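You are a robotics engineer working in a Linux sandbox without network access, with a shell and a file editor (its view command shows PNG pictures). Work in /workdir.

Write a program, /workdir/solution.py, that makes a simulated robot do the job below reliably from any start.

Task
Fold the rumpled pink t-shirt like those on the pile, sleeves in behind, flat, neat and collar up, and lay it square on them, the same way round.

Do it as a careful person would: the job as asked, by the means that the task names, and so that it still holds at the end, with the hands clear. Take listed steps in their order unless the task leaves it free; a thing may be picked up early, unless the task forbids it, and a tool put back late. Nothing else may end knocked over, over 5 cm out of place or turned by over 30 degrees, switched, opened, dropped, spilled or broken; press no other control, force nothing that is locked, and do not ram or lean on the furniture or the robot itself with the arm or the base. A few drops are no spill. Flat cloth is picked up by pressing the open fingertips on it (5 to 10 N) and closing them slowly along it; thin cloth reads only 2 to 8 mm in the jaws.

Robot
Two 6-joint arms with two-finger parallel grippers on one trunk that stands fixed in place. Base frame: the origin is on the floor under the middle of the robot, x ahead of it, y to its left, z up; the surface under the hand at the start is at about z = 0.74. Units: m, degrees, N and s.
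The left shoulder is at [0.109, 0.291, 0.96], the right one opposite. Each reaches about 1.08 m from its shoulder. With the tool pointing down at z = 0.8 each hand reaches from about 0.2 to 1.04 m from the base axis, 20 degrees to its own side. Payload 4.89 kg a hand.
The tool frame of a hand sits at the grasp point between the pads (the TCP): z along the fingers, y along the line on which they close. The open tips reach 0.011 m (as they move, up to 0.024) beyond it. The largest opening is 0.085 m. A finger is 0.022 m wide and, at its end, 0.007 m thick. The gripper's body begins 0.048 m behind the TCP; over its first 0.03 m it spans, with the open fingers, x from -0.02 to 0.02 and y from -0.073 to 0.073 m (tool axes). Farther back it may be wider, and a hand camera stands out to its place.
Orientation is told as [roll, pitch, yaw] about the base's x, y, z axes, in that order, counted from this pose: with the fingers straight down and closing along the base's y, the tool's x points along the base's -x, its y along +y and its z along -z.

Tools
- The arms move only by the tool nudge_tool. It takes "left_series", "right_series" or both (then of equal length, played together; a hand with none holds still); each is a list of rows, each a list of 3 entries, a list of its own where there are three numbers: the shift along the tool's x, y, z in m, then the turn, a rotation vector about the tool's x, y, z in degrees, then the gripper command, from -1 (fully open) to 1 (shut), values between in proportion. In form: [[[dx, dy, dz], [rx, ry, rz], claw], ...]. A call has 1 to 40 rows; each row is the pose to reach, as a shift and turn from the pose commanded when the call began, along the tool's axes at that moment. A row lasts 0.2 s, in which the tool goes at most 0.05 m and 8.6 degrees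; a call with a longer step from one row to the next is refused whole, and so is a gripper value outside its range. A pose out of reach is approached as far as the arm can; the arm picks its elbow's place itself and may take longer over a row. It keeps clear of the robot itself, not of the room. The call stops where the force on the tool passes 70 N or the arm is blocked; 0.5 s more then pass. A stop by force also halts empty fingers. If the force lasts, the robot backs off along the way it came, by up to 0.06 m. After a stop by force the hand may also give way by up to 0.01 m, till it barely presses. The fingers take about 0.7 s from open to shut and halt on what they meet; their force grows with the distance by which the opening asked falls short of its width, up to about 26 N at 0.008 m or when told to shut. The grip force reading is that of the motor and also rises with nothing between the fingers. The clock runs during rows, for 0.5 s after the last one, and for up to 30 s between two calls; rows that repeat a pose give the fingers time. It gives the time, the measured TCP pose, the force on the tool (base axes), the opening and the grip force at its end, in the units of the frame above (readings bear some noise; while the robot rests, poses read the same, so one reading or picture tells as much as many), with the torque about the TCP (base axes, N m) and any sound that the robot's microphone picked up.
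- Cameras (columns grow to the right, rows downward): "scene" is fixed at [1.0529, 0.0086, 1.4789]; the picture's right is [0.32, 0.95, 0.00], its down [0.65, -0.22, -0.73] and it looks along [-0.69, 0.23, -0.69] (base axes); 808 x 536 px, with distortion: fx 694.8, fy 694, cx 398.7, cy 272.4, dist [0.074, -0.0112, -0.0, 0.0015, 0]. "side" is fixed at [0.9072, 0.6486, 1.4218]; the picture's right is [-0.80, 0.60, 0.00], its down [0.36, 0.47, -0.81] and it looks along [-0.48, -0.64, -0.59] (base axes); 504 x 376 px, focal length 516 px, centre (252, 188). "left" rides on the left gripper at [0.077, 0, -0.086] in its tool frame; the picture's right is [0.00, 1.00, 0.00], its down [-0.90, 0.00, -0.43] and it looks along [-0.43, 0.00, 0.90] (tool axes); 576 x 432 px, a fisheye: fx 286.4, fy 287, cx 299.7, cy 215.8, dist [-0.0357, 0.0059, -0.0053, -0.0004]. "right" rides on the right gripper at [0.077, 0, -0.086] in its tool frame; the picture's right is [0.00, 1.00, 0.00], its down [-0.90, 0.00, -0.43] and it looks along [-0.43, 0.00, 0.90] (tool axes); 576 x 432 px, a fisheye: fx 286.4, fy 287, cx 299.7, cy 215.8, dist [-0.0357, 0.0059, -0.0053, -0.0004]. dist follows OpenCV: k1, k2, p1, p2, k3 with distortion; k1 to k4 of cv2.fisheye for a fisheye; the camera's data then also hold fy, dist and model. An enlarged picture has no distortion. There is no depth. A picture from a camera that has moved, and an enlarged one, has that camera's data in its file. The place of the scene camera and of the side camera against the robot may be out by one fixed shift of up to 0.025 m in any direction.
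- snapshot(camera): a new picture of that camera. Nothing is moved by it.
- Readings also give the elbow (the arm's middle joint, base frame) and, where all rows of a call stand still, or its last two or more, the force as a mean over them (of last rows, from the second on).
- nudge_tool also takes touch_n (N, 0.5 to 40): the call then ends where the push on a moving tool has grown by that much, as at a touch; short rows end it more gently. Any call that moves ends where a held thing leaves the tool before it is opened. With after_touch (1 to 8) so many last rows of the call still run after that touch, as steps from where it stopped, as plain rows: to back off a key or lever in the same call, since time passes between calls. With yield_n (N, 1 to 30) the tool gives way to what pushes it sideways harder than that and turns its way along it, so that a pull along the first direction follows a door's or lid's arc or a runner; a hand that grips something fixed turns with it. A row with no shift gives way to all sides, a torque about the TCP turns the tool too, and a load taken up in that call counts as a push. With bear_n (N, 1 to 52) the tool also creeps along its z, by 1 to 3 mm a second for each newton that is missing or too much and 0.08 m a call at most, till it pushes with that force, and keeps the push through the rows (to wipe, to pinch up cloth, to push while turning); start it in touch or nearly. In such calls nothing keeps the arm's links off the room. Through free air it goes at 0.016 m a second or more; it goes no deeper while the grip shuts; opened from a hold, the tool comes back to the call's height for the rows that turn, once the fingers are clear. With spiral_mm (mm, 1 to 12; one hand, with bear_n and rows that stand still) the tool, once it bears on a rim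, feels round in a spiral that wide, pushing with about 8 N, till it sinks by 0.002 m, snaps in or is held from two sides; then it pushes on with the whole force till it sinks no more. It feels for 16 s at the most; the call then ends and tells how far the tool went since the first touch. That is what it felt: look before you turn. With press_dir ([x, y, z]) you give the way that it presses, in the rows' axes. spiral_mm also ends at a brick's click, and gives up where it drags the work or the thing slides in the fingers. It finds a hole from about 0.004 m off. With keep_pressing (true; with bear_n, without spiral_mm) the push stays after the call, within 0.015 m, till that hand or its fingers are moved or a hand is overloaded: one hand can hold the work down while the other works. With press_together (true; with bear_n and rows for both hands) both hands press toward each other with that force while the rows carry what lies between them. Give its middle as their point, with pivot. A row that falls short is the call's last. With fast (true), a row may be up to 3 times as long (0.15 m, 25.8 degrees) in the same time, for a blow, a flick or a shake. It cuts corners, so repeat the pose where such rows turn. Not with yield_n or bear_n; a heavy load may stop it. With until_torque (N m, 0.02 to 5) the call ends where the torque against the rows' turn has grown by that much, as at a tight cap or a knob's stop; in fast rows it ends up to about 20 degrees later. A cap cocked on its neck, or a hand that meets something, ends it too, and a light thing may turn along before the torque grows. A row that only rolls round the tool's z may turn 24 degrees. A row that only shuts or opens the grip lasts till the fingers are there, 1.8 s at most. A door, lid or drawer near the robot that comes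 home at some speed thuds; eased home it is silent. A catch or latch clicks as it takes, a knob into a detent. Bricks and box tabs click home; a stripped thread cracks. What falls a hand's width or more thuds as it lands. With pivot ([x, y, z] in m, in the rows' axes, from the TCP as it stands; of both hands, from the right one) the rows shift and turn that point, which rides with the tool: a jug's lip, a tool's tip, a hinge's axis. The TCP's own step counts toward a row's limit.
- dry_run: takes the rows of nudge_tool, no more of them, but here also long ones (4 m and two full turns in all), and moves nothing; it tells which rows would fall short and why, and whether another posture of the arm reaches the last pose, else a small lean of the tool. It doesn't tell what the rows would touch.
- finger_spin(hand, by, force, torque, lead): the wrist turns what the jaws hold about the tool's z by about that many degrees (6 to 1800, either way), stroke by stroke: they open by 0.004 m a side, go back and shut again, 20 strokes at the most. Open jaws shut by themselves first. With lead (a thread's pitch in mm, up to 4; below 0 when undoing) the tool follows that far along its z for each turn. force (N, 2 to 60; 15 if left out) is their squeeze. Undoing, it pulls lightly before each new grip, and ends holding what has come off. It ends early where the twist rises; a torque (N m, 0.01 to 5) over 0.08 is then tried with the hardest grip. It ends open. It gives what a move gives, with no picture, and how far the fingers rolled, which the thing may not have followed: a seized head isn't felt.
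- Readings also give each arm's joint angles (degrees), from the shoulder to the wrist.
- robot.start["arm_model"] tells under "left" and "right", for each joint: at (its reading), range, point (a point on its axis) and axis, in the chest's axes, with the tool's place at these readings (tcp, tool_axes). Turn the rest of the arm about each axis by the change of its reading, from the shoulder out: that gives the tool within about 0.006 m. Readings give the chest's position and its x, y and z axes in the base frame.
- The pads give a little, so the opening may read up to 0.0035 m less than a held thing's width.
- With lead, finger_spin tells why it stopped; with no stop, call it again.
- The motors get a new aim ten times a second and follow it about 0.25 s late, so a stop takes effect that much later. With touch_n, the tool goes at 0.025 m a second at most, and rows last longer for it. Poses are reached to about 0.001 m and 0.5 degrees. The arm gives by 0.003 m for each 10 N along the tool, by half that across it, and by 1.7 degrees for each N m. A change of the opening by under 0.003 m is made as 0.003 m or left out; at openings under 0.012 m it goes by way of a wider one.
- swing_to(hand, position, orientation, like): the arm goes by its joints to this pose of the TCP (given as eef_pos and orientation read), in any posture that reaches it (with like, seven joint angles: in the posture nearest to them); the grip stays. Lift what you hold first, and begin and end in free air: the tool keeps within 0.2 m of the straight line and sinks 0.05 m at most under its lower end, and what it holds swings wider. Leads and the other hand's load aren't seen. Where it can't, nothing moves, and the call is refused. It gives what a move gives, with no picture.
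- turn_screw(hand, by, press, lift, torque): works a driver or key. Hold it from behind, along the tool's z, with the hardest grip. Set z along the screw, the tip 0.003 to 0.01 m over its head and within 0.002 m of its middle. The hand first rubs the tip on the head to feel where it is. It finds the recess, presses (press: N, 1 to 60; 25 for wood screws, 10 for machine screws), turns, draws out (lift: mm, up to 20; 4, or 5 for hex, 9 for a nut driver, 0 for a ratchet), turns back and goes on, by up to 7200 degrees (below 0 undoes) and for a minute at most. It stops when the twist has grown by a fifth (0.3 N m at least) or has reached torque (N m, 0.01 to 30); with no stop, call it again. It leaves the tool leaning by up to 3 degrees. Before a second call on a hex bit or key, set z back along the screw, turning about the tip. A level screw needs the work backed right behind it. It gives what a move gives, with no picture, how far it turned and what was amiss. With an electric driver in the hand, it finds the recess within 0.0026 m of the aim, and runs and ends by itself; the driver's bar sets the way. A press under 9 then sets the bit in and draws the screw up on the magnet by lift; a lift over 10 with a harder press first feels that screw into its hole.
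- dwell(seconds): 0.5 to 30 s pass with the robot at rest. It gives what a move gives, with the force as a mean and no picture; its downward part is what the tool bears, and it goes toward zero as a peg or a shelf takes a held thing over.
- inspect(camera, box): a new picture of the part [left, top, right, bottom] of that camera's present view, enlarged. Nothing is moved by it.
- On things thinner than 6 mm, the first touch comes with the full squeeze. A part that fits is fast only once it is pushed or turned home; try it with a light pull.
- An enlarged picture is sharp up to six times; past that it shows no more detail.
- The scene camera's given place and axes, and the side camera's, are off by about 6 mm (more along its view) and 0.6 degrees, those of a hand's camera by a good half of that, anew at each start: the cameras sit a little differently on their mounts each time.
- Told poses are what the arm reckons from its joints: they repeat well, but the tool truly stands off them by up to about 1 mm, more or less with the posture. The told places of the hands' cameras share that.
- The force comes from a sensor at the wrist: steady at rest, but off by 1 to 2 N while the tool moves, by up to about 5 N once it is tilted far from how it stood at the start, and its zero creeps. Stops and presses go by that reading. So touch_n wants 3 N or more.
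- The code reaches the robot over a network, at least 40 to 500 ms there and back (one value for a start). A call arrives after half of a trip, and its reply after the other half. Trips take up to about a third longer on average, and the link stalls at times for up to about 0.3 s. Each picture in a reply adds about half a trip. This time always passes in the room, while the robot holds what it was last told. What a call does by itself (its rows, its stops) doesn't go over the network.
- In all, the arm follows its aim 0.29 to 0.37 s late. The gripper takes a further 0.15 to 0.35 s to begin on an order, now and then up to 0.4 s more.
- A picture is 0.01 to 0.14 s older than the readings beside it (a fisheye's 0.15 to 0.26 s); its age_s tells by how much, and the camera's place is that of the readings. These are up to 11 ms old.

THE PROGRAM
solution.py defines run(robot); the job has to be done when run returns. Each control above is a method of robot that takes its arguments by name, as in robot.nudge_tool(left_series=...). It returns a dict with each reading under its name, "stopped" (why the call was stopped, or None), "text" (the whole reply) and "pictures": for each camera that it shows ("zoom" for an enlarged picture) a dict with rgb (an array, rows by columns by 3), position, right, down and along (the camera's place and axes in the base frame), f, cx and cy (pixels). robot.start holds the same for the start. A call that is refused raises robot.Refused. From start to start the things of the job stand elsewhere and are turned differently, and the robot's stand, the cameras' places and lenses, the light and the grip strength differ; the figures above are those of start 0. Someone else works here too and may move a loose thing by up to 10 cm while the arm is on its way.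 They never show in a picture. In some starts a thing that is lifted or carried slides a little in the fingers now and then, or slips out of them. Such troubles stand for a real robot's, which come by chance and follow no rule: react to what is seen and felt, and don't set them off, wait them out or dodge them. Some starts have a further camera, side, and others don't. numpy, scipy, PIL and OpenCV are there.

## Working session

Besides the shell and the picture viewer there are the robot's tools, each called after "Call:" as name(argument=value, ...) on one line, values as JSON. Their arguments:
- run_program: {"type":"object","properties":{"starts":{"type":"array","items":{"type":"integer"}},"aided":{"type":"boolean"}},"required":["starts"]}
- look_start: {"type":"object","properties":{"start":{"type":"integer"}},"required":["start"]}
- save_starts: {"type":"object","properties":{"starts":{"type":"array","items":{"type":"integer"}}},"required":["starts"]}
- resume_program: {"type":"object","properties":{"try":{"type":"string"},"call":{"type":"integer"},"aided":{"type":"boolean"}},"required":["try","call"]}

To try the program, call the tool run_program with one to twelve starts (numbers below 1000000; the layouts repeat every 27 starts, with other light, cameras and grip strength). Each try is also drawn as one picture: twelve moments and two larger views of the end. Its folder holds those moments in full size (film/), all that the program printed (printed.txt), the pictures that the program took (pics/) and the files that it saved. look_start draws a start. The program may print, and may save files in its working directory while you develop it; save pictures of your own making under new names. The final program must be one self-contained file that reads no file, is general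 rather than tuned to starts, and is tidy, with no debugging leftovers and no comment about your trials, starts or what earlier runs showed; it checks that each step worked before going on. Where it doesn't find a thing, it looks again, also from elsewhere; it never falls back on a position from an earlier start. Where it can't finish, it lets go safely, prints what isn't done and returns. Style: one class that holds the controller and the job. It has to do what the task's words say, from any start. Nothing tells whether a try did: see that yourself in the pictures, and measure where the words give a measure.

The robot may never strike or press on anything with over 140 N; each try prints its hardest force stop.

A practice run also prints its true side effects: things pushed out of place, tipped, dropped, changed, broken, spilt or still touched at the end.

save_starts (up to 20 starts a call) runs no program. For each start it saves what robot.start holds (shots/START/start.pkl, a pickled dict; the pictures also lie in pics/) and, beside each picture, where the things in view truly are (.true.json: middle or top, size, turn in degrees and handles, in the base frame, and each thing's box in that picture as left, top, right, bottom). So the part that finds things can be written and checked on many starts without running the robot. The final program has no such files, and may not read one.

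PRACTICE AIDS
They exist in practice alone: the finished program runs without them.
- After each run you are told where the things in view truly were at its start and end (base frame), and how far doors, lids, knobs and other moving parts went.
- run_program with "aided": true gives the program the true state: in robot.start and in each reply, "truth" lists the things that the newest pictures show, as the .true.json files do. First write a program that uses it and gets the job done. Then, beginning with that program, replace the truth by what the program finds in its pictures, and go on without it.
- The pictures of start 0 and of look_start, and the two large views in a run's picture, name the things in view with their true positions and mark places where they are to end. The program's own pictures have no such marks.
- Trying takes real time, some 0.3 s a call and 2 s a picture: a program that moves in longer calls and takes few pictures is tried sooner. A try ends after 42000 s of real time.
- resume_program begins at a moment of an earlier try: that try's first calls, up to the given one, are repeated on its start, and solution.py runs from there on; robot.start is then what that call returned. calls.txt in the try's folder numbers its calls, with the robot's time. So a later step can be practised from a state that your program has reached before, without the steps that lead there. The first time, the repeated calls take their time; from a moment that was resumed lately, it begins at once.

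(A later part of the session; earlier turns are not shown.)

View /workdir/pics/b.png

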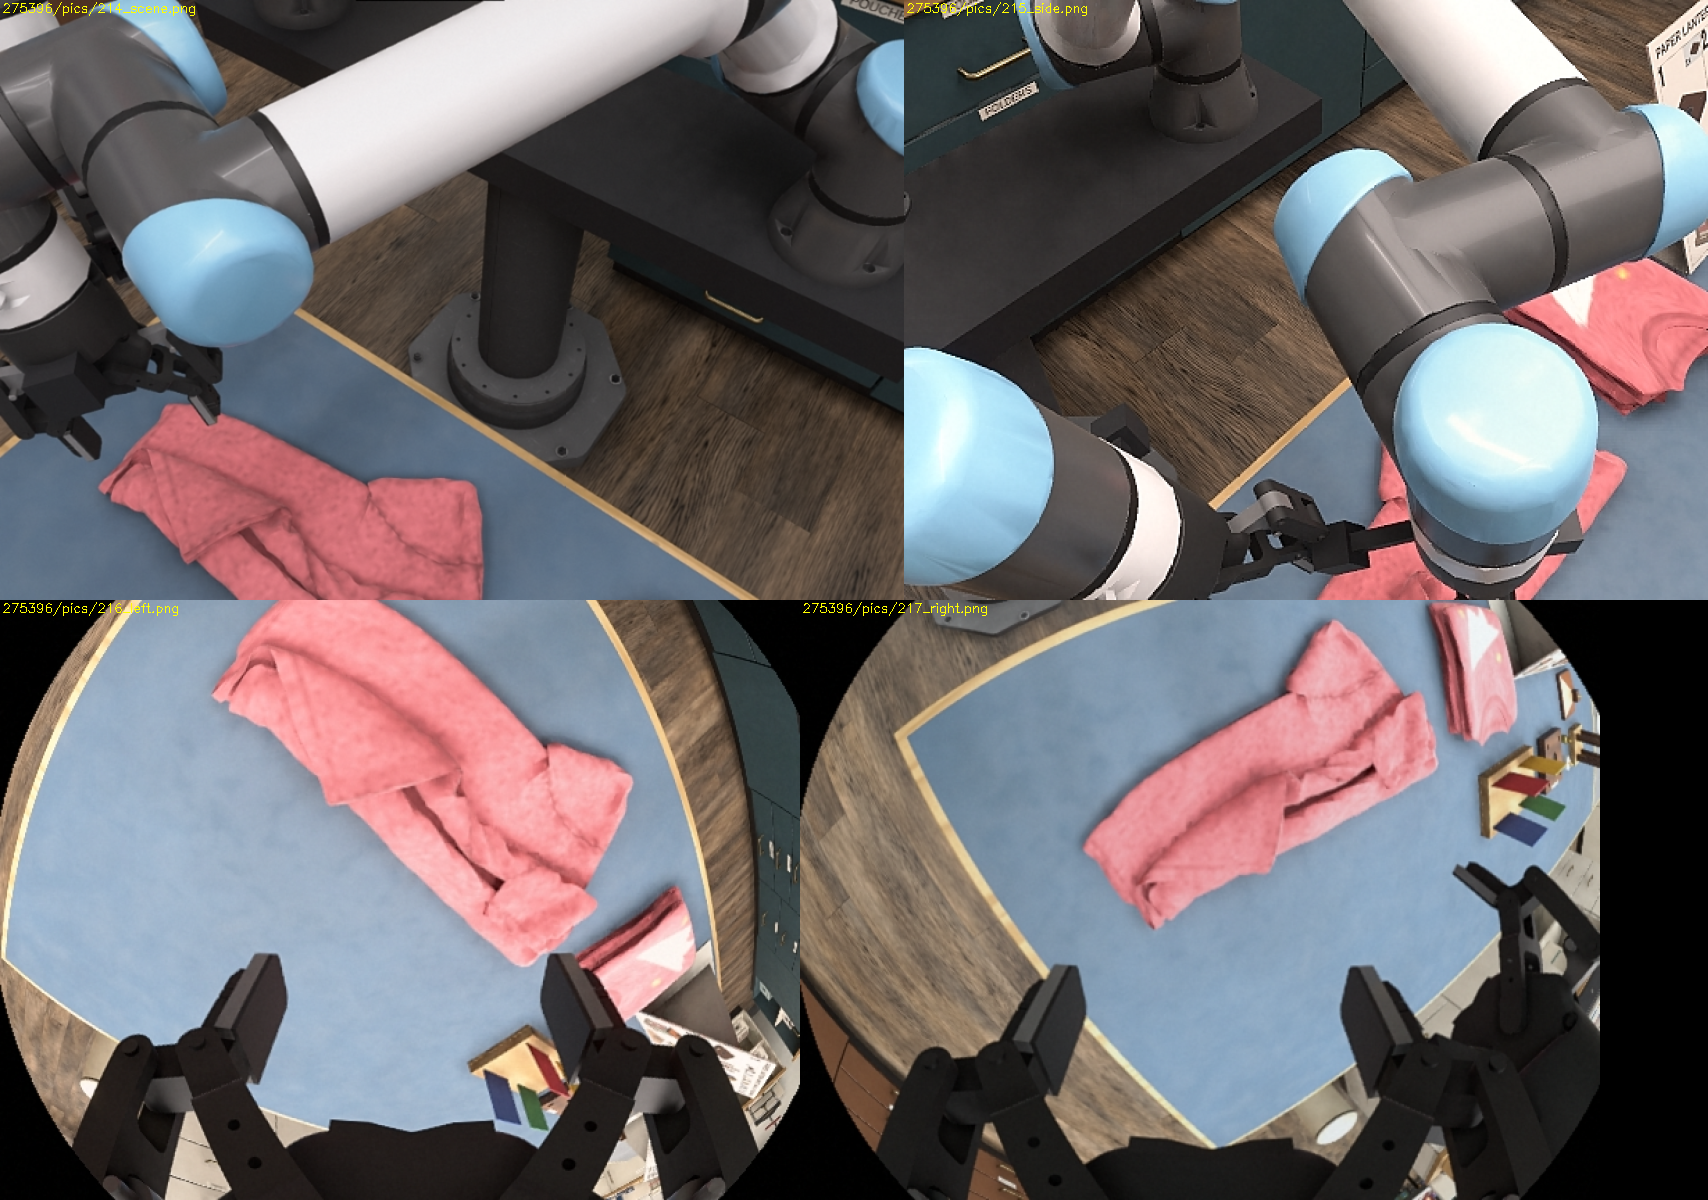

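```bash
cd /workdir && cmp solution.py dev/final_022.py && echo same && wc -l solution.py dev/m/*.py && cat mk.sh && cat dev/m/a.py
```

```text
same
  1279 solution.py
   414 dev/m/a.py
   428 dev/m/b.py
   465 dev/m/c.py
   103 dev/m/dbg.py
    11 dev/m/x_survey.py
  2700 total
#!/bin/bash
# mk.sh [final]
cd /workdir/dev/m
if [ "$1" = final ]; then cat a.py b.py c.py | grep -v '#dev$' > /workdir/solution.py; else cat a.py b.py c.py dbg.py "$@" > /workdir/solution.py; fi
"""Spreads a rumpled t-shirt, folds it and lays it on the pile of folded ones.

The shirt is strung out from hand to hand until it is held by two corners, then lifted by its shoulders and
by its hem until it lies flat, face down, with its collar toward the robot. Both sides are folded in, the hem
is folded up to the collar, and the packet is turned over onto the pile with both hands.

Work is done in the table's frame: u runs away from the robot, v to the left, both from the near right corner.
Points and directions on the table are complex numbers u + iv. The pose of a hand is a row of seven numbers:
u and v of the middle of its fingertips, their height over the table, yaw, pitch, roll and the opening.
"""
from contextlib import suppress
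from itertools import product
from types import SimpleNamespace

import cv2
import numpy as np
from scipy import linalg, ndimage
from scipy.spatial.transform import Rotation

LEFT, RIGHT = BOTH = (0, 1)
NAMES = ("left", "right")
SIDE = (1, -1)
DOWN = np.diag([-1.0, 1.0, -1.0])
CAMERA = np.array([0.077, 0.0, -0.086])
OPEN = 0.085
REACH = 1.105
TIME_LIMIT, ATTEMPT_TIME = 900.0, 280.0
TROUBLES = (RuntimeError, ValueError, IndexError)

# How far each number of a pose may give way to keep the arms in reach and clear of things.
FREE = np.array([0.05, 0.05, 0.05, 40, 25, 25])
AIMED = np.array([0.02, 0.02, 0.01, 5, 3, 5])
HELD = np.array([0.002, 0.002, 0.001, 25, 20, 20])
CARRIED = np.array([0.002, 0.002, 0.001, 10, 8, 30])
PINCH = np.array([0.0003, 0.0003, 0.0001, 18, 20, 5])
CLOSING = np.array([0.0001, 0.0001, 0.00005, 0.1, 5, 0.1])
FIXED = np.array([0.0001, 0.0001, 0.00005, 0.1, 0.1, 0.1])

# Half of the shirt's pattern: across from its middle (real), up from its hem (imaginary).
HEM, ARMPIT, CUFF, TIP = 0.152 + 0j, 0.152 + 0.252j, 0.196 + 0.236j, 0.243 + 0.314j
SHOULDER, COLLAR, NECK = 0.145 + 0.380j, 0.054 + 0.428j, 0.415j
MIDDLE, PRINT = 0.22j, 0.25j
FULL_LENGTH, FOLDED_WIDTH, FOLDED_LENGTH = 0.432, 0.186, 0.226
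# The side creases taper toward the hem, which lies underneath and must not peep out.
HEM_CREASE, TOP_CREASE = 0.077 + 0j, 0.089 + 0.35j


def along(angle):
    return np.exp(1j * np.radians(angle))


def bearing(z):
    return np.degrees(np.angle(z))


def unit(z):
    return z / max(abs(z), 1e-9)


def dot(a, b):
    return np.real(a * np.conj(b))


def wrap(angle, period=360.0):
    return (angle + period / 2) % period - period / 2


def plane(p):
    return p[..., 0] + 1j * p[..., 1]


def raised(z, height):
    return np.stack(np.broadcast_arrays(np.real(z), np.imag(z), height), -1)


def mirrored(z, side):
    return side * np.real(z) + 1j * np.imag(z)


def extreme(points, direction):
    return points[np.argmax(dot(points, direction))]


def resample(ring, count):
    ring = np.r_[ring, ring[:1]]
    run = np.r_[0, np.cumsum(abs(np.diff(ring)))]
    return np.interp(np.linspace(0, run[-1], count, endpoint=False), run, ring)


# ---- The arms

def tip_length(opening):
    """How far the fingertips stand out beyond the TCP."""
    return 0.011 + 0.057 * (np.sqrt(1 - (opening / 0.114 - 0.1045) ** 2) - 0.766)


def tool_pose(q):
    """TCP position and tool axes of poses."""
    angles = q[..., [3, 5, 4]].reshape(-1, 3) * [1, 1, -1]
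    axes = (Rotation.from_euler("ZXY", angles, degrees=True).as_matrix() @ DOWN).reshape(q.shape[:-1] + (3, 3))
    p = q[..., :3] - tip_length(q[..., 6:]) * axes[..., 2]
    p[..., 2] += 0.011 * abs(axes[..., 2, 0]) + (q[..., 6] / 2 + 0.007) * abs(axes[..., 2, 1])
    return p, axes


def arm_model(side, shoulder, q):
    """Balls that fill the arm at these poses (fingers first), their radii, and the room left in its joints."""
    def chain(a, b, count):
        return a[..., None, :] + np.linspace(0, 1, count)[:, None] * (b - a)[..., None, :]

    p, axes = tool_pose(q)
    x, y, z = np.moveaxis(axes, -1, 0)
    wrist = p - 0.242 * z
    out = plane(wrist - shoulder)
    heading = np.angle(out) + side * np.arcsin(0.134 / np.maximum(abs(out), 0.135))
    ahead, across = raised(np.exp(1j * heading), 0.0), raised(1j * np.exp(1j * heading), 0.0)
    link = np.cross(z, across)
    bend = np.linalg.norm(link, axis=-1)
    link /= bend[..., None] + 1e-9
    outer = wrist - 0.1 * link
    inner = outer + 0.134 * side * across
    span = np.linalg.norm(inner - shoulder, axis=-1, keepdims=True)
    line = (inner - shoulder) / span
    part = (span ** 2 + 0.425 ** 2 - 0.392 ** 2) / (2 * span)
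    elbow = shoulder + part * line + np.sqrt(np.maximum(0.425 ** 2 - part ** 2, 1e-4)) * np.cross(line, across)
    twist = np.degrees(heading) - q[..., 3]
    twist += wrap(np.degrees(np.arctan2((y * link).sum(-1), -(x * link).sum(-1))) - twist)
    half, inward = q[..., 6:] / 2, -side * across
    tips, knuckles = p + (tip_length(2 * half) - 0.012) * z, p - 0.058 * z
    parts = [(tips - half * y, tips + half * y, 2, 0.012),
             (p - 0.015 * z - (half + 0.012) * y, p - 0.015 * z + (half + 0.012) * y, 2, 0.016),
             (knuckles - (0.04 + half / 4) * y, knuckles + (0.04 + half / 4) * y, 2, 0.022),
             (p + 0.079 * x - 0.098 * z, p + 0.045 * x - 0.115 * z, 2, 0.024),
             (p - 0.036 * x - 0.072 * z, p - 0.036 * x - 0.1 * z, 2, 0.021),
             (p - 0.09 * z, wrist - 0.04 * z, 6, 0.042),
             (wrist - 0.05 * link, outer - 0.04 * link, 3, 0.042),
             (outer - 0.045 * inward, inner - 0.03 * inward, 4, 0.042),
             (0.87 * inner + 0.13 * elbow, 0.13 * inner + 0.87 * elbow, 7, 0.055),
             (elbow - 0.02 * inward, elbow + 0.16 * inward, 3, 0.076),
             (shoulder + 0.138 * inward, 0.15 * shoulder + 0.85 * elbow + 0.138 * inward, 6, 0.081)]
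    balls = np.concatenate([chain(a, b, count) for a, b, count, _ in parts], -2)
    radii = np.concatenate([np.full(count, radius) for _, _, count, radius in parts])
    joints = [0.812 - span[..., 0], span[..., 0] - 0.16, ((inner - shoulder) * ahead).sum(-1) - 0.04,
              0.002 * (170 - abs(twist)), 0.1 * (bend - 0.35)]
    return balls, radii, joints


def least(gaps):
    """A smooth minimum over the last axis."""
    low = gaps.min(-1)
    return low - 0.002 * np.log(np.exp(np.maximum((low[..., None] - gaps) / 0.002, -20)).sum(-1))


def gap_between(a, a_radii, b, b_radii):
    squares = (a * a).sum(-1)[..., None] + (b * b).sum(-1)[..., None, :] - 2 * a @ np.swapaxes(b, -1, -2)
    return least((np.sqrt(np.maximum(squares, 1e-9)) - b_radii).min(-1) - a_radii)


def gap_to_box(balls, radii, low, high, height):
    beyond = np.maximum(raised(low, -1.0) - balls, balls - raised(high, height))
    return least(np.linalg.norm(np.maximum(beyond, 0), axis=-1) + np.minimum(beyond.max(-1), 0) - radii)


# ---- Pictures

def make_grid(low, high, cell):
    u, v = np.mgrid[low.real:high.real:cell, low.imag:high.imag:cell]
    return SimpleNamespace(low=low, cell=cell, at=u + 1j * v)


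def fill(grid, polygon):
    z = (polygon - grid.low) * 16 / grid.cell
    mask = np.zeros(grid.at.shape, "u1")
    return cv2.fillPoly(mask, [np.round(np.c_[z.imag, z.real]).astype("i4")], 1, shift=4) > 0


def lookup(grid, field, z):
    i = np.clip(((z.real - grid.low.real) / grid.cell + 0.5).astype("i4"), 0, field.shape[0] - 1)
    j = np.clip(((z.imag - grid.low.imag) / grid.cell + 0.5).astype("i4"), 0, field.shape[1] - 1)
    return field[i, j]


def outline(grid, mask):
    ring = max(cv2.findContours(mask.astype("u1"), cv2.RETR_EXTERNAL, cv2.CHAIN_APPROX_NONE)[0], key=len)
    return grid.at[ring[:, 0, 1], ring[:, 0, 0]]


def hull(points):
    return plane(cv2.convexHull(np.c_[points.real, points.imag].astype("f4"))[:, 0].astype(float))


def outside(grid, mask):
    return (ndimage.distance_transform_edt(~mask) * grid.cell).astype("f4")


def morph(mask, operation, radius):
    disc = cv2.getStructuringElement(cv2.MORPH_ELLIPSE, (2 * radius + 1, 2 * radius + 1))
    return cv2.morphologyEx(mask.astype("u1"), operation, disc) > 0


def opened(mask, radius):
    return morph(mask, cv2.MORPH_OPEN, radius)


def grown(mask, radius):
    return morph(mask, cv2.MORPH_DILATE, radius)


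def shrunk(mask, radius):
    return morph(mask, cv2.MORPH_ERODE, radius)


def solid(mask, radius):
    return ndimage.binary_fill_holes(opened(morph(mask, cv2.MORPH_CLOSE, radius), radius))


def blobs(mask, smallest):
    """The connected parts of a mask, largest first."""
    labels, _ = ndimage.label(mask)
    sizes = np.bincount(labels.ravel())[1:]
    return [labels == i + 1 for i in np.argsort(-sizes) if sizes[i] >= smallest]


def best_shift(fixed, moved, most):
    """The shift, in cells, that lays one picture best on another."""
    score = cv2.matchTemplate(np.pad(fixed.astype("f4"), most), moved.astype("f4"), cv2.TM_CCORR)
    shifts = plane(np.moveaxis(np.indices(score.shape), 0, -1) - most)
    return shifts.flat[np.argmax(score - 2 * abs(shifts))]


def top_view(pic, points, height):
    """What the fisheye picture shows at these points of a level plane; black where it shows nothing."""
    ray = raised(points, height) - pic["position"]
    off = ray @ pic["right"] + 1j * (ray @ pic["down"])
    angle = np.arctan2(abs(off), ray @ pic["along"])
    off *= angle * np.polyval([*pic["dist"][::-1], 1.0], angle ** 2) / np.maximum(abs(off), 1e-9)
    cols = np.where(angle < 1.0, pic["cx"] + pic["f"] * off.real, -9.0)
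    rows = pic["cy"] + pic["fy"] * off.imag
    return cv2.remap(pic["rgb"], cols.astype("f4"), rows.astype("f4"), cv2.INTER_LINEAR)


def colours(pic, points, height):
    """Masks of the table's blue, the shirts' pink and their print's white."""
    r, g, b = np.moveaxis(cv2.GaussianBlur(top_view(pic, points, height).astype("f4"), (0, 0), 0.7), -1, 0)
    blue = (b - r > 0.05 * b + 2) & (g > r) & (b > 60) & (r > 0.35 * b)
    # The table serves as the measure of the light: the print is lighter and paler, even where it looks bluish or grey.
    table = np.median([r[blue], g[blue], b[blue]], 1) if blue.any() else (150, 175, 200)
    blue &= (r < 1.35 * table[0]) | (r * table[2] < 1.12 * b * table[0])
    vivid = (r - g > 0.22 * r) | ((r > 200) & (r - g > 12) & (b > g - 8))
    pink = vivid & (r > 70) & (g > 0.3 * r) & (b > 0.86 * g) & (r > b)
    # In warm light the print is tinted too, but far less than the cloth around it.
    if pink.any():
        pink &= (r - g > 0.28 * np.median((r - g)[pink])) | (r < 200)
    white = (np.minimum(np.minimum(r, g), b) > min(185, 1.3 * table[1])) & (b > g - 22) & ~blue & ~pink
    return np.array([blue, pink, white])


def read_pile(pic, guess, top):
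    """The pile's outline, its middle, the way its collars point, its print, creases and deep shadows; or None."""
    def darker(share):
        return shade < share * cv2.morphologyEx(shade, cv2.MORPH_CLOSE, np.ones((9, 9)))

    grid = make_grid(guess - 0.28 - 0.28j, guess + 0.28 + 0.28j, 0.002)
    parts = blobs(opened(solid(colours(pic, grid.at, top - 0.014)[1], 2), 4), 6000)
    if not parts:
        return None
    mask = min(parts, key=lambda part: abs(grid.at[part].mean() - guess))
    ring = hull(grid.at[mask])
    (u, v), (a, b), angle = cv2.minAreaRect(np.c_[ring.real, ring.imag].astype("f4"))
    middle, axis = complex(u, v), along(wrap(angle + 90 * (b > a), 180))
    _, pink, white = colours(pic, grid.at, top)
    marks = grid.at[opened(white & fill(grid, ring), 2)]
    if len(marks) > 200 and dot(marks.mean() - middle, axis) > 0.02:
        axis = -axis
    plain = ~grown(opened(~pink, 1), 3)
    shade = cv2.GaussianBlur(top_view(pic, grid.at, top)[..., 1].astype("f4"), (0, 0), 1)
    shadows = grid.at[darker(0.65) & shrunk(mask, 3)]
    shade[~plain] = np.median(shade[plain & mask])
    return SimpleNamespace(ring=ring, middle=middle, axis=axis, print=marks, shadows=shadows,
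                           creases=grid.at[darker(0.8) & shrunk(plain, 1) & shrunk(mask, 8)])


def rim_at(view, point):
    """The point of the shirt's outline nearest to a point, and the outward direction there."""
    edge = view.ring[np.argmin(abs(view.ring - point))]
    return edge, unit(edge - view.cloth[abs(view.cloth - edge) < 0.025].mean())


def corner_at(view, point, outward):
    """The corner of the shirt's outline near a point."""
    edge, _ = rim_at(view, point)
    return rim_at(view, extreme(view.ring[abs(view.ring - edge) < 0.035], outward))


# ---- The shirt's pattern
# A lay tells how the pattern lies on the table: u, v, turn, then a normal's angle and an offset for each fold.

def whole(*half):
    return np.r_[half, mirrored(np.array(half), -1)[::-1]]


def make_pattern():
    grid = make_grid(-0.6 - 0.4j, 0.6 + 0.8j, 0.003)
    off_cloth = outside(grid, fill(grid, whole(HEM, ARMPIT, CUFF, TIP, SHOULDER, COLLAR, NECK)))
    from_armhole = abs(mirrored(grid.at, np.sign(grid.at.real)) - (ARMPIT + SHOULDER) / 2)
    body = resample(whole(HEM, ARMPIT, SHOULDER, COLLAR, NECK), 70)
    sleeves = whole(*resample(np.array([ARMPIT, CUFF, TIP, SHOULDER]), 14)[1:-4])
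    weights = np.r_[np.ones(len(body)), np.full(len(sleeves), 0.35)]
    return SimpleNamespace(grid=grid, off_cloth=off_cloth, rim=np.r_[body, sleeves],
                           weights=(weights / weights.sum()).astype("f4"),
                           off_reach=np.minimum(off_cloth, 0.008 + np.maximum(from_armhole - 0.125, 0)).astype("f4"))


PATTERN = make_pattern()


def creases(lays):
    return [(np.exp(1j * lays[:, k:k + 1]).astype("c8"), lays[:, k + 1:k + 2].astype("f4"))
            for k in range(3, lays.shape[1], 2)]


def laid(lays, points):
    """Where points of the pattern lie on the table."""
    z = (np.asarray(points) - MIDDLE).astype("c8")[None]
    for normal, offset in creases(lays):
        z = z - 2 * normal * np.maximum(dot(z, normal) - offset, 0)
    return z * np.exp(1j * lays[:, 2:3]).astype("c8") + plane(lays).astype("c8")[:, None]


def layers(lays, points):
    """The points of the pattern at points of the table, layer by layer, each with how far it is beyond a fold."""
    z = (points.astype("c8") - plane(lays).astype("c8")[:, None]) * np.exp(-1j * lays[:, 2:3]).astype("c8")
    found = [(z, np.float32(0))]
    for normal, offset in creases(lays)[::-1]:
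        unfolded = []
        for z, beyond in found:
            over = dot(z, normal) - offset
            unfolded += [(z, np.maximum(beyond, over)), (z - 2 * normal * over, np.maximum(beyond, over))]
        found = unfolded
    return [(z + np.complex64(MIDDLE), beyond) for z, beyond in found]


def fit_pattern(view, folds):
    """The misfit and the lay with so many folds that explains the shirt's outline best."""
    def misfit(lays):
        over = np.minimum(lookup(view.grid, off_shirt, laid(lays, PATTERN.rim)), 0.05)
        bare = [np.maximum(lookup(PATTERN.grid, PATTERN.off_reach, z), beyond) for z, beyond in layers(lays, rim)]
        return np.sqrt(over ** 2 @ PATTERN.weights + 2 * (np.minimum(np.min(bare, 0), 0.05) ** 2).mean(1))

    off_shirt, rim = outside(view.grid, view.mask), resample(view.ring, 90)
    rng = np.random.default_rng(folds)
    lays = rng.random(((600, 6000, 14000)[folds], 3 + 2 * folds)) * ([0, 0, 2 * np.pi] + [2 * np.pi, 0.2] * folds)
    z = laid(lays, PATTERN.rim)
    for axis, part in enumerate((np.real, np.imag)):
        lays[:, axis] = (part(rim).max() + part(rim).min() - part(z).max(1) - part(z).min(1)) / 2
    cost = misfit(lays)
    scale = np.array([0.01, 0.01, 0.07] + [0.1, 0.012] * folds)
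    for count, rounds, tries, step in ((288, 8, 10, 1.3), (48, 10, 24, 0.7), (12, 14, 40, 0.3)):
        best = np.argsort(cost)[:count]
        lays, cost = lays[best], cost[best]
        for _ in range(rounds):
            nudge = rng.normal(size=(count, tries, len(scale))) * rng.uniform(0.1, 1, (count, tries, 1))
            near = np.concatenate([lays[:, None], lays[:, None] + step * scale * nudge], 1)
            costs = misfit(near.reshape(-1, len(scale))).reshape(count, -1)
            lays, cost = near[np.arange(count), costs.argmin(1)], costs.min(1)
    return cost.min(), lays[[cost.argmin()]]


def find_handle(view, lay, side, start, end, ideal):
    """The best place to take one half of the shirt along an edge of its pattern."""
    inward = unit(1j * (end - start))
    inward *= np.sign(dot(inward, MIDDLE - start))
    found = []
    for point in np.linspace(start, end, 16):
        spot, inner, nearer = laid(lay, mirrored(point + np.array([0, 0.01 * inward, 0.01 * inward - 0.02]), side))[0]
        edge, out = corner_at(view, spot, rim_at(view, spot)[1]) if point == HEM else rim_at(view, spot)
        foreign = 0.0
        for z, beyond in layers(lay, edge - 0.012 * out + 0.015 * np.array([0, 1, -1, 1j, -1j])):
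            there = (lookup(PATTERN.grid, PATTERN.off_cloth, z) < 0.004) & (beyond < 0.004)
            foreign = max(foreign, np.max(abs(z - mirrored(point, side)) * there))
        off = abs(edge - spot) - (0.025 if point == HEM else 0.012)
        cost = abs(point.real - ideal) + 3 * max(0, off) + 3 * max(0, foreign - 0.06)
        cost += min((edge - 0.01 * out).real, (edge - 0.01 * out).imag) < 0
        found.append(SimpleNamespace(cost=cost, point=mirrored(point, side), edge=edge, out=out,
                                     inward=unit(nearer - inner)))
    return min(found, key=lambda handle: handle.cost)


def flat_frame(view, lay):
    """Origin and across direction of the pattern of a shirt that lies open, and its worst flaw (1 is tolerable)."""
    across = np.exp(1j * lay[0, 2])
    origin = plane(lay)[0] - MIDDLE * across
    ring = (view.ring - origin) / across
    top = ring[(ring.imag > 0.34) & (abs(ring.real) < 0.12)]
    if len(top) < 20:
        return origin, across, np.inf
    profile = np.array([NECK, NECK + 0.03, COLLAR, SHOULDER, TIP])
    shifts = np.arange(-0.03, 0.03, 0.001)
    rise = top.imag - np.interp(abs(top.real - shifts[:, None]), profile.real, profile.imag)
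    best = np.argmin(rise.std(1))
    neck = NECK + shifts[best] + 1j * rise[best].mean()
    hem = (extreme(ring, 1 - 1j) + extreme(ring, -1 - 1j)) / 2
    origin, across = origin + neck * across, across * unit(neck - hem) / 1j
    origin -= NECK * across
    flaws = [rise[best].std() / 0.007, abs(abs(neck - hem) - NECK.imag + 0.004) / 0.022]
    for side in SIDE:
        half = mirrored((view.ring - origin) / across, side)
        seam = half[(half.real > 0.06) & (abs(half.imag - 0.13) < 0.07)]
        sleeve = half[abs(half.imag - 0.29) < 0.07]
        flaws += [abs(seam.real - HEM.real).max(initial=0) / 0.017, abs(extreme(half, 1 - 1j) - HEM) / 0.028,
                  abs(half - SHOULDER).min() / 0.015, abs(half - COLLAR).min() / 0.009,
                  (0.21 - sleeve.real.max(initial=0)) / 0.03]
    note("   flaws", np.round(flaws, 2).tolist())  #dev
    return origin, across, max(flaws)
```

```bash
cd /workdir && cat dev/m/b.py
```

```text
class ShirtFolder:
    """Controls the robot and does the job. A step that fails raises RuntimeError."""

    def __init__(self, robot):
        self.robot, self.state = robot, robot.start
        self.origin, self.axes = np.array([0.0, 0.0, 0.74]), np.eye(3)
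        self.level = np.zeros(2)
        self.opening = [OPEN, OPEN]
        self.grid = make_grid(-0.08 - 0.08j, 0.78 + 0.86j, 0.002)
        self.neighbours, self.pile, self.pile_top = [], None, 0.042
        self.near = self.mid = self.centre = self.span = 0.0
        self.bare, self.skew, self.been_over_pile = None, 0j, False

    # ---- Readings

    def local(self, point):
        return (np.asarray(point, float) - self.origin) @ self.axes

    @property
    def forward(self):
        return plane(self.axes[0])

    def shoulder(self, hand):
        return self.local(np.add(self.state["chest position"], [0.06, 0.42 * SIDE[hand], 0.0]))

    def heading(self, hand, point):
        """The yaw at which the hand's last joint is in the middle of its range."""
        out = point - plane(self.shoulder(hand))
        return bearing(out) + SIDE[hand] * np.degrees(np.arcsin(0.134 / max(abs(out), 0.135)))

    def pose(self, hand):
        turn = Rotation.from_euler("xyz", self.state[NAMES[hand] + "_orientation"], degrees=True).as_matrix()
        yaw, roll, pitch = Rotation.from_matrix(self.axes.T @ turn).as_euler("ZXY", degrees=True)
        joints = self.state[NAMES[hand] + "_joint angles"]
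        wound = bearing(self.forward) + SIDE[hand] * (joints[6] - joints[0])
        q = np.array([0, 0, 0, wound + wrap(yaw - wound), -pitch, roll, self.opening[hand]])
        q[:3] = self.local(self.state[NAMES[hand] + "_eef_pos"]) - tool_pose(q)[0] - [0, 0, self.level[hand]]
        return q

    def place(self, hand):
        return plane(self.pose(hand))

    def holds(self, hand):
        return self.opening[hand] == 0 and self.state[NAMES[hand] + "_grip_width"] > 0.0008

    def picture(self, hand):
        pic = self.robot.snapshot(camera=NAMES[hand])["pictures"][NAMES[hand]]
        return dict(pic, position=self.local(pic["position"]),
                    **{axis: np.asarray(pic[axis]) @ self.axes for axis in ("right", "down", "along")})

    # ---- Moving

    def room(self, poses):
        """Everything that has to stay positive for these poses of both hands, in metres."""
        gaps, arms = [], []
        for hand in BOTH:
            balls, radii, joints = arm_model(SIDE[hand], self.shoulder(hand), poses[..., hand, :])
            body, lower = balls[..., 4:23, :], balls[..., :23, :]
            gaps += joints + [
                least(body[..., 2] - radii[4:23]) - 0.008,
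                least(dot(plane(lower) - plane(self.shoulder(hand)), self.forward) - radii[:23]) - 0.07,
                gap_between(balls[..., :16, :], radii[:16], balls[..., -6:, :], radii[-6:]) - 0.01,
                gap_between(balls[..., :8, :], radii[:8], balls[..., 19:30, :], radii[19:30])]
            gaps += [gap_to_box(lower, radii[:23], *box) for box in self.neighbours]
            if self.pile is not None:
                corners = extreme(self.pile, -1).real + 1j * self.span, self.pile.real.max() + 1j * self.pile.imag.max()
                gaps.append(np.minimum(gap_to_box(body, radii[4:23], *corners, self.pile_top + 0.005),
                                       gap_to_box(balls[..., :4, :], radii[:4], *corners, 0.015) + 0.006))
            arms += [balls, radii]
        return np.stack(gaps + [gap_between(*arms) - 0.006], -1)

    def relax(self, wish, give, tie=0.0):
        """The poses nearest to the wished ones that leave room, and what each costs; tie smooths a path."""
        def poses(shifts):
            q = np.repeat(wish[:, None], shifts.shape[1], 1)
            q[..., :6] += shifts.reshape(count, -1, 2, 6) * give[:, None]
            return q

        def strain(shifts):
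            q = poses(shifts)
            return 6 * np.logaddexp(0, -np.concatenate([self.room(q), q[..., 2] - lowest], -1) / 0.003)

        count = len(wish)
        lowest = np.minimum(wish[:, None, :, 2], 0.08) - 0.015
        steps = np.eye(count) - np.eye(count, k=-1)
        chain = np.eye(count) + tie * steps.T @ steps
        curved = (500 * np.radians(give) ** 2 * [0, 0, 0, 0.3, 1, 1]).reshape(count, 12)
        shift = np.zeros((count, 12))
        cost = (strain(shift[:, None])[:, 0] ** 2).sum(-1)
        for _ in range(40 if cost.max() > 0.02 else 0):
            probes = strain(shift[:, None] + 0.005 * np.eye(13, 12, -1))
            slopes = (probes[:, 1:] - probes[:, :1]) / 0.005
            stiffness = np.kron(chain, np.eye(12)) + linalg.block_diag(*(slopes @ np.swapaxes(slopes, 1, 2)))
            stiffness += np.diag((curved * probes[:, 0].max(-1, keepdims=True)).ravel())
            pull = chain @ shift + (slopes @ probes[:, 0, :, None])[..., 0]
            step = np.linalg.solve(stiffness, -pull.ravel()).reshape(count, 1, 12)
            trials = shift[:, None] + np.array([0, 0.1, 0.4, 1, 2.5])[:, None] * step
            costs = (strain(trials) ** 2).sum(-1) + (trials * np.tensordot(chain, trials, 1)).sum(-1)
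            best = np.arange(count), costs.sum(0).argmin() if tie else costs.argmin(1)
            before, shift, cost = cost, trials[best], costs[best]
            if (abs(before - cost) < 0.01 + 0.003 * abs(cost)).all():
                break
        return poses(shift[:, None])[:, 0], cost

    @staticmethod
    def waypoint(last, at=None, height=None, yaw=None, lean=None, opening=None, pose=None, **_):
        """The pose that follows `last`; lean is the way the fingers point, as long as their angle from upright."""
        q = np.array(last if pose is None else pose, float)
        tilt = complex(q[4], q[5]) * along(q[3]) if lean is None else lean
        if at is not None:
            q[:2] = at.real, at.imag
        for k, value in ((2, height), (3, yaw), (6, opening)):
            q[k] = q[k] if value is None else value
        tilt *= along(-q[3])
        q[4:6] = tilt.real, tilt.imag
        return q

    def resting_give(self, hand):
        return FREE if self.opening[hand] > 0 and self.pose(hand)[2] > 0.06 else FIXED

    def plan(self, ways, speed):
        """Poses of both hands, row by row, that lead through the waypoints."""
        path = [np.array([self.pose(hand) for hand in BOTH])]
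        gives = [np.array([ways[hand][0].get("give", HELD) if hand in ways else self.resting_give(hand)
                           for hand in BOTH])]
        turn_rate = 20.0 if speed > 0.24 else 8.0
        for k in range(max(map(len, ways.values()))):
            start, goal, give, rows = path[-1], path[-1].copy(), gives[-1].copy(), 1
            for hand, way in ways.items():
                if k < len(way):
                    goal[hand] = self.waypoint(start[hand], **way[k])
                    give[hand] = way[k].get("give", give[hand])
                    change = goal[hand] - start[hand]
                    rows = max(rows, way[k].get("rows", 1), np.linalg.norm(change[:3]) / (0.2 * speed),
                               np.linalg.norm(change[3:6]) / turn_rate)
            rows = int(np.ceil(rows - 1e-6))
            path += list(np.linspace(start, goal, rows + 1)[1:])
            gives += list(np.geomspace(gives[-1], give, rows + 1)[1:])
        eased, _ = self.relax(np.array(path[1:]), np.array(gives[1:]), tie=4.0)
        self.debug_plan(np.array(path[1:]), eased)  #dev
        if self.room(eased).min() < min(-0.008, self.room(path[0]).min() - 0.002):
            raise RuntimeError("the arms find no clear way")
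        rows = [path[0]]
        for goal in eased:
            (p, axes), (p_next, axes_next) = tool_pose(rows[-1]), tool_pose(goal)
            turn = np.degrees(Rotation.from_matrix(np.swapaxes(axes, 1, 2) @ axes_next).magnitude().max())
            shift = np.linalg.norm(p_next - p, axis=1).max()
            parts = max(1, shift / (0.14 if speed > 0.24 else 0.047), turn / (24.0 if speed > 0.24 else 8.2))
            rows += list(np.linspace(rows[-1], goal, int(np.ceil(parts)) + 1)[1:])
        return np.array(rows[1:])

    def crowding(self, ways, speed):
        """How close the arms come to each other on the way through these waypoints; 0 if they stay well apart."""
        try:
            return np.maximum(0.015 - self.room(self.plan(ways, speed))[:, -1], 0).sum()
        except RuntimeError:
            return np.inf

    def move(self, ways, speed=0.3, keep=(), touch=None):
        """Takes hands through their waypoints, checking that those in `keep` go on holding the shirt.

        With touch, the move ends at that force, and the result tells whether it did.
        """
        rows, setbacks = self.plan(ways, speed), 0
        options = {"touch_n": touch} if touch else {"fast": True} if speed > 0.24 else {}
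        while len(rows):
            part, series = rows[:40], {}
            for hand in BOTH:
                (p, axes), (goals, turns) = tool_pose(self.pose(hand)), tool_pose(part[:, hand])
                shifts, turns = (goals - p) @ axes, Rotation.from_matrix(axes.T @ turns).as_rotvec(degrees=True)
                claws = np.clip(1 - 2 * part[:, hand, 6] / OPEN, -1, 1)
                if hand in ways or abs(shifts).max() > 0.002 or abs(turns).max() > 1:
                    entries = zip(shifts.tolist(), turns.tolist(), claws.tolist())
                    series[NAMES[hand] + "_series"] = list(map(list, entries))
            try:
                self.state = self.robot.nudge_tool(**series, **options)
            except self.robot.Refused as refusal:
                raise RuntimeError(f"a move was refused: {refusal}") from refusal
            now = np.array([self.pose(hand) for hand in BOTH])
            now[:, 6] = [self.state[name + "_grip_width"] for name in NAMES]
            off = np.linalg.norm((part - now)[..., :6] * [1, 1, 1, 0.002, 0.002, 0.002], axis=-1).max(1)
            through = touch or off[-1] < 0.02 and not self.state["stopped"]
            done = len(part) if through else np.argmin(off + 0.2 * abs(part - now)[..., 6].max(1))
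            now[:, 6] = self.opening = part[min(done, len(part) - 1), :, 6].tolist()
            self.debug_move(part)  #dev
            if not all(map(self.holds, keep)):
                raise RuntimeError("the shirt slipped out of a hand")
            if touch:
                return bool(self.state["stopped"])
            setbacks += done < len(part)
            if setbacks > 1 or off.min() > 0.06:
                raise RuntimeError("an arm did not get through: " + (self.state["stopped"] or "it fell short"))
            rows = rows[done if through else min(done + 1, len(rows) - 1):]
            if len(rows):
                rows = np.concatenate([np.linspace(now, rows[0], 3, endpoint=False)[1:], rows])
        return False

    def rise(self, hand, height=0.09):
        return dict(height=max(height, self.pose(hand)[2]), give=np.maximum(HELD, FREE * [0.1, 0.1, 0, 0, 0, 0]))

    def touch_down(self, hand, point, floor):
        """The height at which the fingertips meet what is at this point."""
        grip = SimpleNamespace(at=point, out=1j * along(self.heading(hand, point)), play=60)
        stance, _ = self.stance({hand: grip}, 0.05, floor - 0.025)
        self.move({hand: [dict(pose=stance[hand], height=floor + 0.16, give=FREE),
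                          dict(height=floor + 0.03, give=PINCH)]}, 0.4)
        touched = self.move({hand: [dict(height=floor - 0.025, give=FIXED)]}, 0.02, touch=5)
        height = self.pose(hand)[2] + 0.0003 * self.state[NAMES[hand] + "_force"][2]
        self.move({hand: [dict(height=floor + 0.06, give=PINCH), dict(height=floor + 0.2, give=FREE)]}, 0.4)
        if not touched:
            raise RuntimeError("nothing was felt under the fingertips")
        return height

    # ---- Pinching and letting go

    def stance(self, grips, opening, floor=0.0):
        """Poses of both hands for pinches, and what they cost.

        A grip has `at` (between the fingertips) and `out` (the line of closing). It may have `lean`, a liked
        `yaw`, a `twist` to be made later, and `play`, the angle by which the line of closing may give way.
        """
        choices, give = [], []
        for hand in BOTH:
            if hand not in grips:
                choices.append([(self.pose(hand), 0.0)])
                give.append(self.resting_give(hand))
                continue
            grip = SimpleNamespace(**{"lean": 0j, "twist": 0.0, "play": PINCH[3], **vars(grips[hand])})
            home = self.heading(hand, grip.at)
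            liked = getattr(grip, "yaw", home - 40 * SIDE[hand])
            yaws = home + wrap(bearing(grip.out) - 90 - home, 180) + np.array([-180, 0, 180])
            choices.append([(self.waypoint(np.zeros(7), grip.at, floor, yaw, grip.lean, opening),
                             ((yaw - liked) / 90) ** 2 + (max(0, abs(yaw + grip.twist - home) - 140) / 30) ** 2)
                            for yaw in yaws if abs(yaw - home) < 190])
            give.append(np.r_[PINCH[:3], grip.play, PINCH[4:]])
        pairs = list(product(*choices))
        poses, cost = self.relax(np.array([[a[0], b[0]] for a, b in pairs]), np.array([give] * len(pairs)))
        cost = cost + [a[1] + b[1] for a, b in pairs] + 100 * (self.room(poses).min(-1) < -0.004)
        return poses[cost.argmin()], cost.min()

    def approach(self, poses, height, keep):
        """Brings hands over these poses, one after the other where their ways would cross."""
        def ways(late):
            return {hand: [self.rise(hand), *[dict(give=FREE)] * (hand == late),
                           dict(pose=pose, height=height + 0.08, give=FREE / 3), dict(height=height, give=CLOSING)]
                    for hand, pose in poses.items()}

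        late = None
        if len(poses) == 2 and self.crowding(ways(None), 0.55) > 0.012:
            late = min((None, *BOTH), key=lambda hand: self.crowding(ways(hand), 0.55))
            note("   late", late, [round(self.crowding(ways(hand), 0.55), 4) for hand in (None, *BOTH)])  #dev
        self.move(ways(late), 0.55, keep)

    def pinch(self, grips, opening=0.045, floor=0.0, hover=0.03, steady=False, keep=()):
        """Presses the open fingertips on the cloth and closes them; steady keeps the inner finger in its place."""
        stance, cost = self.stance(grips, opening, floor)
        note("   stance", np.round(stance, 3).tolist(), round(cost, 1))  #dev
        if cost > 100:
            raise RuntimeError("the place to pinch is out of reach")
        self.approach({hand: stance[hand] for hand in grips}, floor + hover, keep)
        for deeper in (0.0, 0.002):
            ways = {}
            for hand in (hand for hand in grips if not self.holds(hand)):
                line = 1j * along(stance[hand, 3])
                line *= np.sign(dot(line, grips[hand].out))
                start, low = plane(stance[hand]) - 2 * deeper * line, floor - deeper
                ways[hand] = [dict(height=floor + 0.03, give=FIXED), dict(opening=opening)] if deeper else []
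                ways[hand] += [dict(at=start, height=low + up, give=CLOSING) for up in (0.01, 0.002, 0)]
                # A slight sideways jog keeps each row to its nominal time while the fingers close.
                for share, jog in zip((1, 0.7, 0.35, 0, 0, 0), (0.0012j, 0) * 3):
                    point = start + (jog - steady * (1 - share) * opening / 2) * line
                    ways[hand].append(dict(at=point, opening=share * opening))
            self.move(ways, 0.3, keep)
            if all(map(self.holds, grips)):
                return
        raise RuntimeError("the fingers closed on nothing")

    def release(self, sweeps, opening=0.03, keep=()):
        """Opens the hands, strokes the pinched edge flat along `sweeps` and lifts them."""
        ways = {}
        for hand, sweep in sweeps.items():
            point, height = self.place(hand), self.pose(hand)[2]
            ways[hand] = [dict(opening=opening, give=FIXED), dict(at=point + 0.1 * sweep, give=HELD),
                          dict(at=point + sweep, height=height + 0.004, rows=2),
                          dict(at=point + 1.1 * sweep, height=height + 0.07, give=HELD * [5, 5, 1, 1, 1, 1])]
        self.move(ways, 0.35, keep)

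    # ---- Looking

    def viewpoint(self, hand, target, height, aside, turn=0):
        """The pose nearest to straight above the target, within reach, from which the hand's camera sees it."""
        yaw = bearing(self.forward) / 2 - 8 * SIDE[hand] + turn
        for back in np.arange(0.04, 0.6, 0.02):
            q = np.array([0, 0, 0, yaw, np.degrees(np.arctan2(back, height)) - 10, 0, OPEN])
            p, axes = tool_pose(q)
            q[:3] = raised(target + (1j * aside * SIDE[hand] - back) * along(yaw), height) - axes @ CAMERA - p
            if arm_model(SIDE[hand], self.shoulder(hand), q)[2][0] > 0.02:
                break
        return q

    def survey(self):
        """Finds the table, the pile and the heap, from more than one place if need be."""
        for ahead, aside, height in ((0.42, 0.04, 0.52), (0.55, 0.1, 0.58), (0.4, -0.1, 0.58), (0.45, 0.25, 0.58)):
            self.move({hand: [self.rise(hand, 0.33), dict(at=ahead + 1j * (aside + 0.28 * SIDE[hand]), height=height,
                                                          yaw=0, lean=3, opening=OPEN, give=AIMED)]
                       for hand in BOTH}, 0.4)
            if self.read_table([self.picture(hand) for hand in BOTH]):
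                return
        raise RuntimeError("the shirt and the pile were not found")

    def read_table(self, pics):
        """Sets the table's frame and the pile's outline from two pictures; tells whether both were seen."""
        grid = make_grid(0.1 - 0.9j, 1.25 + 0.95j, 0.004)
        tops = blobs(opened(np.any([colours(pic, grid.at, 0.0)[0] for pic in pics], 0), 2), 8000)
        if not tops:
            return False
        table = tops[0]
        within = fill(grid, hull(grid.at[table]))
        blue, pink, white = np.any([colours(pic, grid.at, 0.03) for pic in pics], 0)
        pink &= within & ~blue
        fabric = opened(solid(pink | (white & within & ~blue & grown(opened(pink, 2), 8)), 1), 3)
        for radius in range(8, 20):
            cores = blobs(opened(fabric, radius), 600)[:2]
            if len(cores) == 2:
                break
        else:
            return False
        gaps = [ndimage.distance_transform_edt(~core) for core in cores]
        things = [grid.at[fabric & (gaps[i] < np.minimum(gaps[1 - i], 0.45 * radius))] for i in (0, 1)]
        # The pile is the larger and the squarer of the two.
        bulk = [(len(z) * grid.cell ** 2) ** 2 / np.prod(cv2.minAreaRect(np.c_[z.real, z.imag].astype("f4"))[1])
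                for z in things]
        note("bulk", np.round(bulk, 3))  #dev
        if max(bulk) < 0.8 * FOLDED_WIDTH * FOLDED_LENGTH:
            return False
        heap, pile = (things[i] for i in np.argsort(bulk))
        rim = grid.at[grown(table, 1) & ~table & ~shrunk(within, 3)]
        angle = max(np.arange(0, 90, 0.5), key=lambda a: sum(
            (np.bincount(np.round((dot(rim, along(a + q)) + 2) / grid.cell).astype(int)) ** 2).sum() for q in (0, 90)))
        to_pile = bearing(pile.mean() - heap.mean())
        turn = along(to_pile - 90 + wrap(angle - to_pile, 90))
        top, heap = grid.at[table] / turn, heap.mean() / turn
        corner = complex(np.percentile(top.real[abs(top.imag - heap.imag) < 0.2], 0.1),
                         np.percentile(top.imag[abs(top.real - heap.real) < 0.2], 0.1))
        self.origin = self.origin + raised(corner * turn, 0.0)
        self.axes = Rotation.from_euler("z", np.angle(turn)).as_matrix()
        self.bare = grid.at[shrunk(table & ~pink, 16)] / turn - corner
        self.set_pile(hull(pile / turn - corner))
        note("table", np.round(self.origin, 3), round(bearing(turn), 1), "heap", np.round(heap - corner, 3), "pile", np.round(self.pile.mean(), 3), "span %.3f near %.3f mid %.3f" % (self.span, self.near, self.mid))  #dev
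        return True

    def set_pile(self, ring):
        """Notes where the pile is and chooses the place to work beside it."""
        self.pile, self.span = ring, ring.imag.min()
        # Other things stand behind the pile and to the left of it.
        self.neighbours = [(complex(ring.real.max() + 0.025, self.span + 0.02), 2 + 2j, 0.13),
                           (1j * (ring.imag.max() + 0.012), 2 + 2j, 0.28)]
        robot = plane(self.local([0, 0, 0]))
        widest = max(self.span - 0.26, self.span / 2)
        self.mid = np.clip((robot + 0.85 * self.forward).imag, min(0.26, widest), widest)
        self.near = max(0.012, (0.40 - dot(1j * self.mid - robot, self.forward)) / self.forward.real)
        self.centre = complex(self.near + 0.2, self.mid)

    def feel_table(self):
        for hand in BOTH:
            spots = self.bare[(self.bare.imag < self.span - 0.05) & (self.bare.real > self.near)]
            spots = spots[abs(spots - plane(self.shoulder(hand))) < 0.92]
            if len(spots):
                spot = spots[np.argmin(abs(spots - self.centre - 0.15j * SIDE[hand]))]
                self.level[hand] += self.touch_down(hand, spot, 0.0)
                self.move({hand: [dict(pose=self.viewpoint(hand, self.centre, 0.55, 0.2), give=FREE)]}, 0.6)
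        note("level", self.level)  #dev

    def follow_pile(self, pic):
        """Keeps up with the pile, should somebody have moved it."""
        grid = make_grid(self.pile.mean() - 0.3 - 0.3j, self.pile.mean() + 0.3 + 0.3j, 0.005)
        blue, pink, white = colours(pic, grid.at, 0.03)
        pile = fill(grid, self.pile)
        shift = grid.cell * best_shift(1.0 * (pink | white) - blue, 1.3 * pile - 0.3 * grown(pile, 4), 24)
        if abs(shift) > 0.02 and blue[pile].mean() > 0.04:
            note("   PILE MOVED", shift)  #dev
            self.set_pile(self.pile + shift)

    def see(self, pics, height=0.004):
        """The loose shirt as the pictures of one hand or both show it, or None."""
        grid = self.grid
        hidden = fill(grid, self.pile)
        for pic in pics.values():
            eye, rise = plane(pic["position"]), pic["position"][2]
            hidden |= fill(grid, eye + (self.pile - eye) * (rise - height) / (rise - 0.05)) & (grid.at.imag > self.span)
        shown = ~grown(hidden, 5)
        if len(pics) == 2:
            seen = [colours(pics[hand], grid.at, height) for hand in BOTH]
            around = grown((seen[LEFT][1] | seen[RIGHT][1]) & shown, 12) & shown
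            self.skew = grid.cell * best_shift(*[(1.0 * pink - blue) * around for blue, pink, _ in seen], 8) / 2
        blue, pink, white = np.any([colours(pics[hand], grid.at + SIDE[hand] * self.skew, height) for hand in pics], 0)
        white &= (grid.at.real > 0.012) & (grid.at.imag > 0.012) & ~pink
        fabric = solid((pink | white) & ~blue, 2)
        parts = blobs(opened(fabric & shown, 3), 600)[:4]
        if not parts:
            self.debug_view(pics, None)  #dev
            return None
        mask = grown(max(parts, key=lambda part: (part & pink).sum()), 3) & fabric
        view = SimpleNamespace(grid=grid, mask=mask, cloth=grid.at[mask], ring=outline(grid, mask),
                               area=mask.sum() * grid.cell ** 2, print=grid.at[opened(white & shrunk(mask, 3), 2)])
        self.debug_view(pics, view)  #dev
        return view

    def search(self):
        """Looks for the shirt on the table with both hands, from other places too; gives the view or None."""
        for offset in (0, 0.15j, 0.15, -0.1 - 0.1j):
            self.move({hand: [dict(self.rise(hand), opening=OPEN),
                              dict(pose=self.viewpoint(hand, self.centre + offset, 0.55, 0.2), give=AIMED)]
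                       for hand in BOTH}, 0.6)
            pics = {hand: self.picture(hand) for hand in BOTH}
            self.follow_pile(pics[LEFT])
            view = self.see(pics)
            if view:
                return view
        return None

    def look(self):
        view = self.search()
        if view is None:
            raise RuntimeError("the shirt is not in sight")
        return view
```

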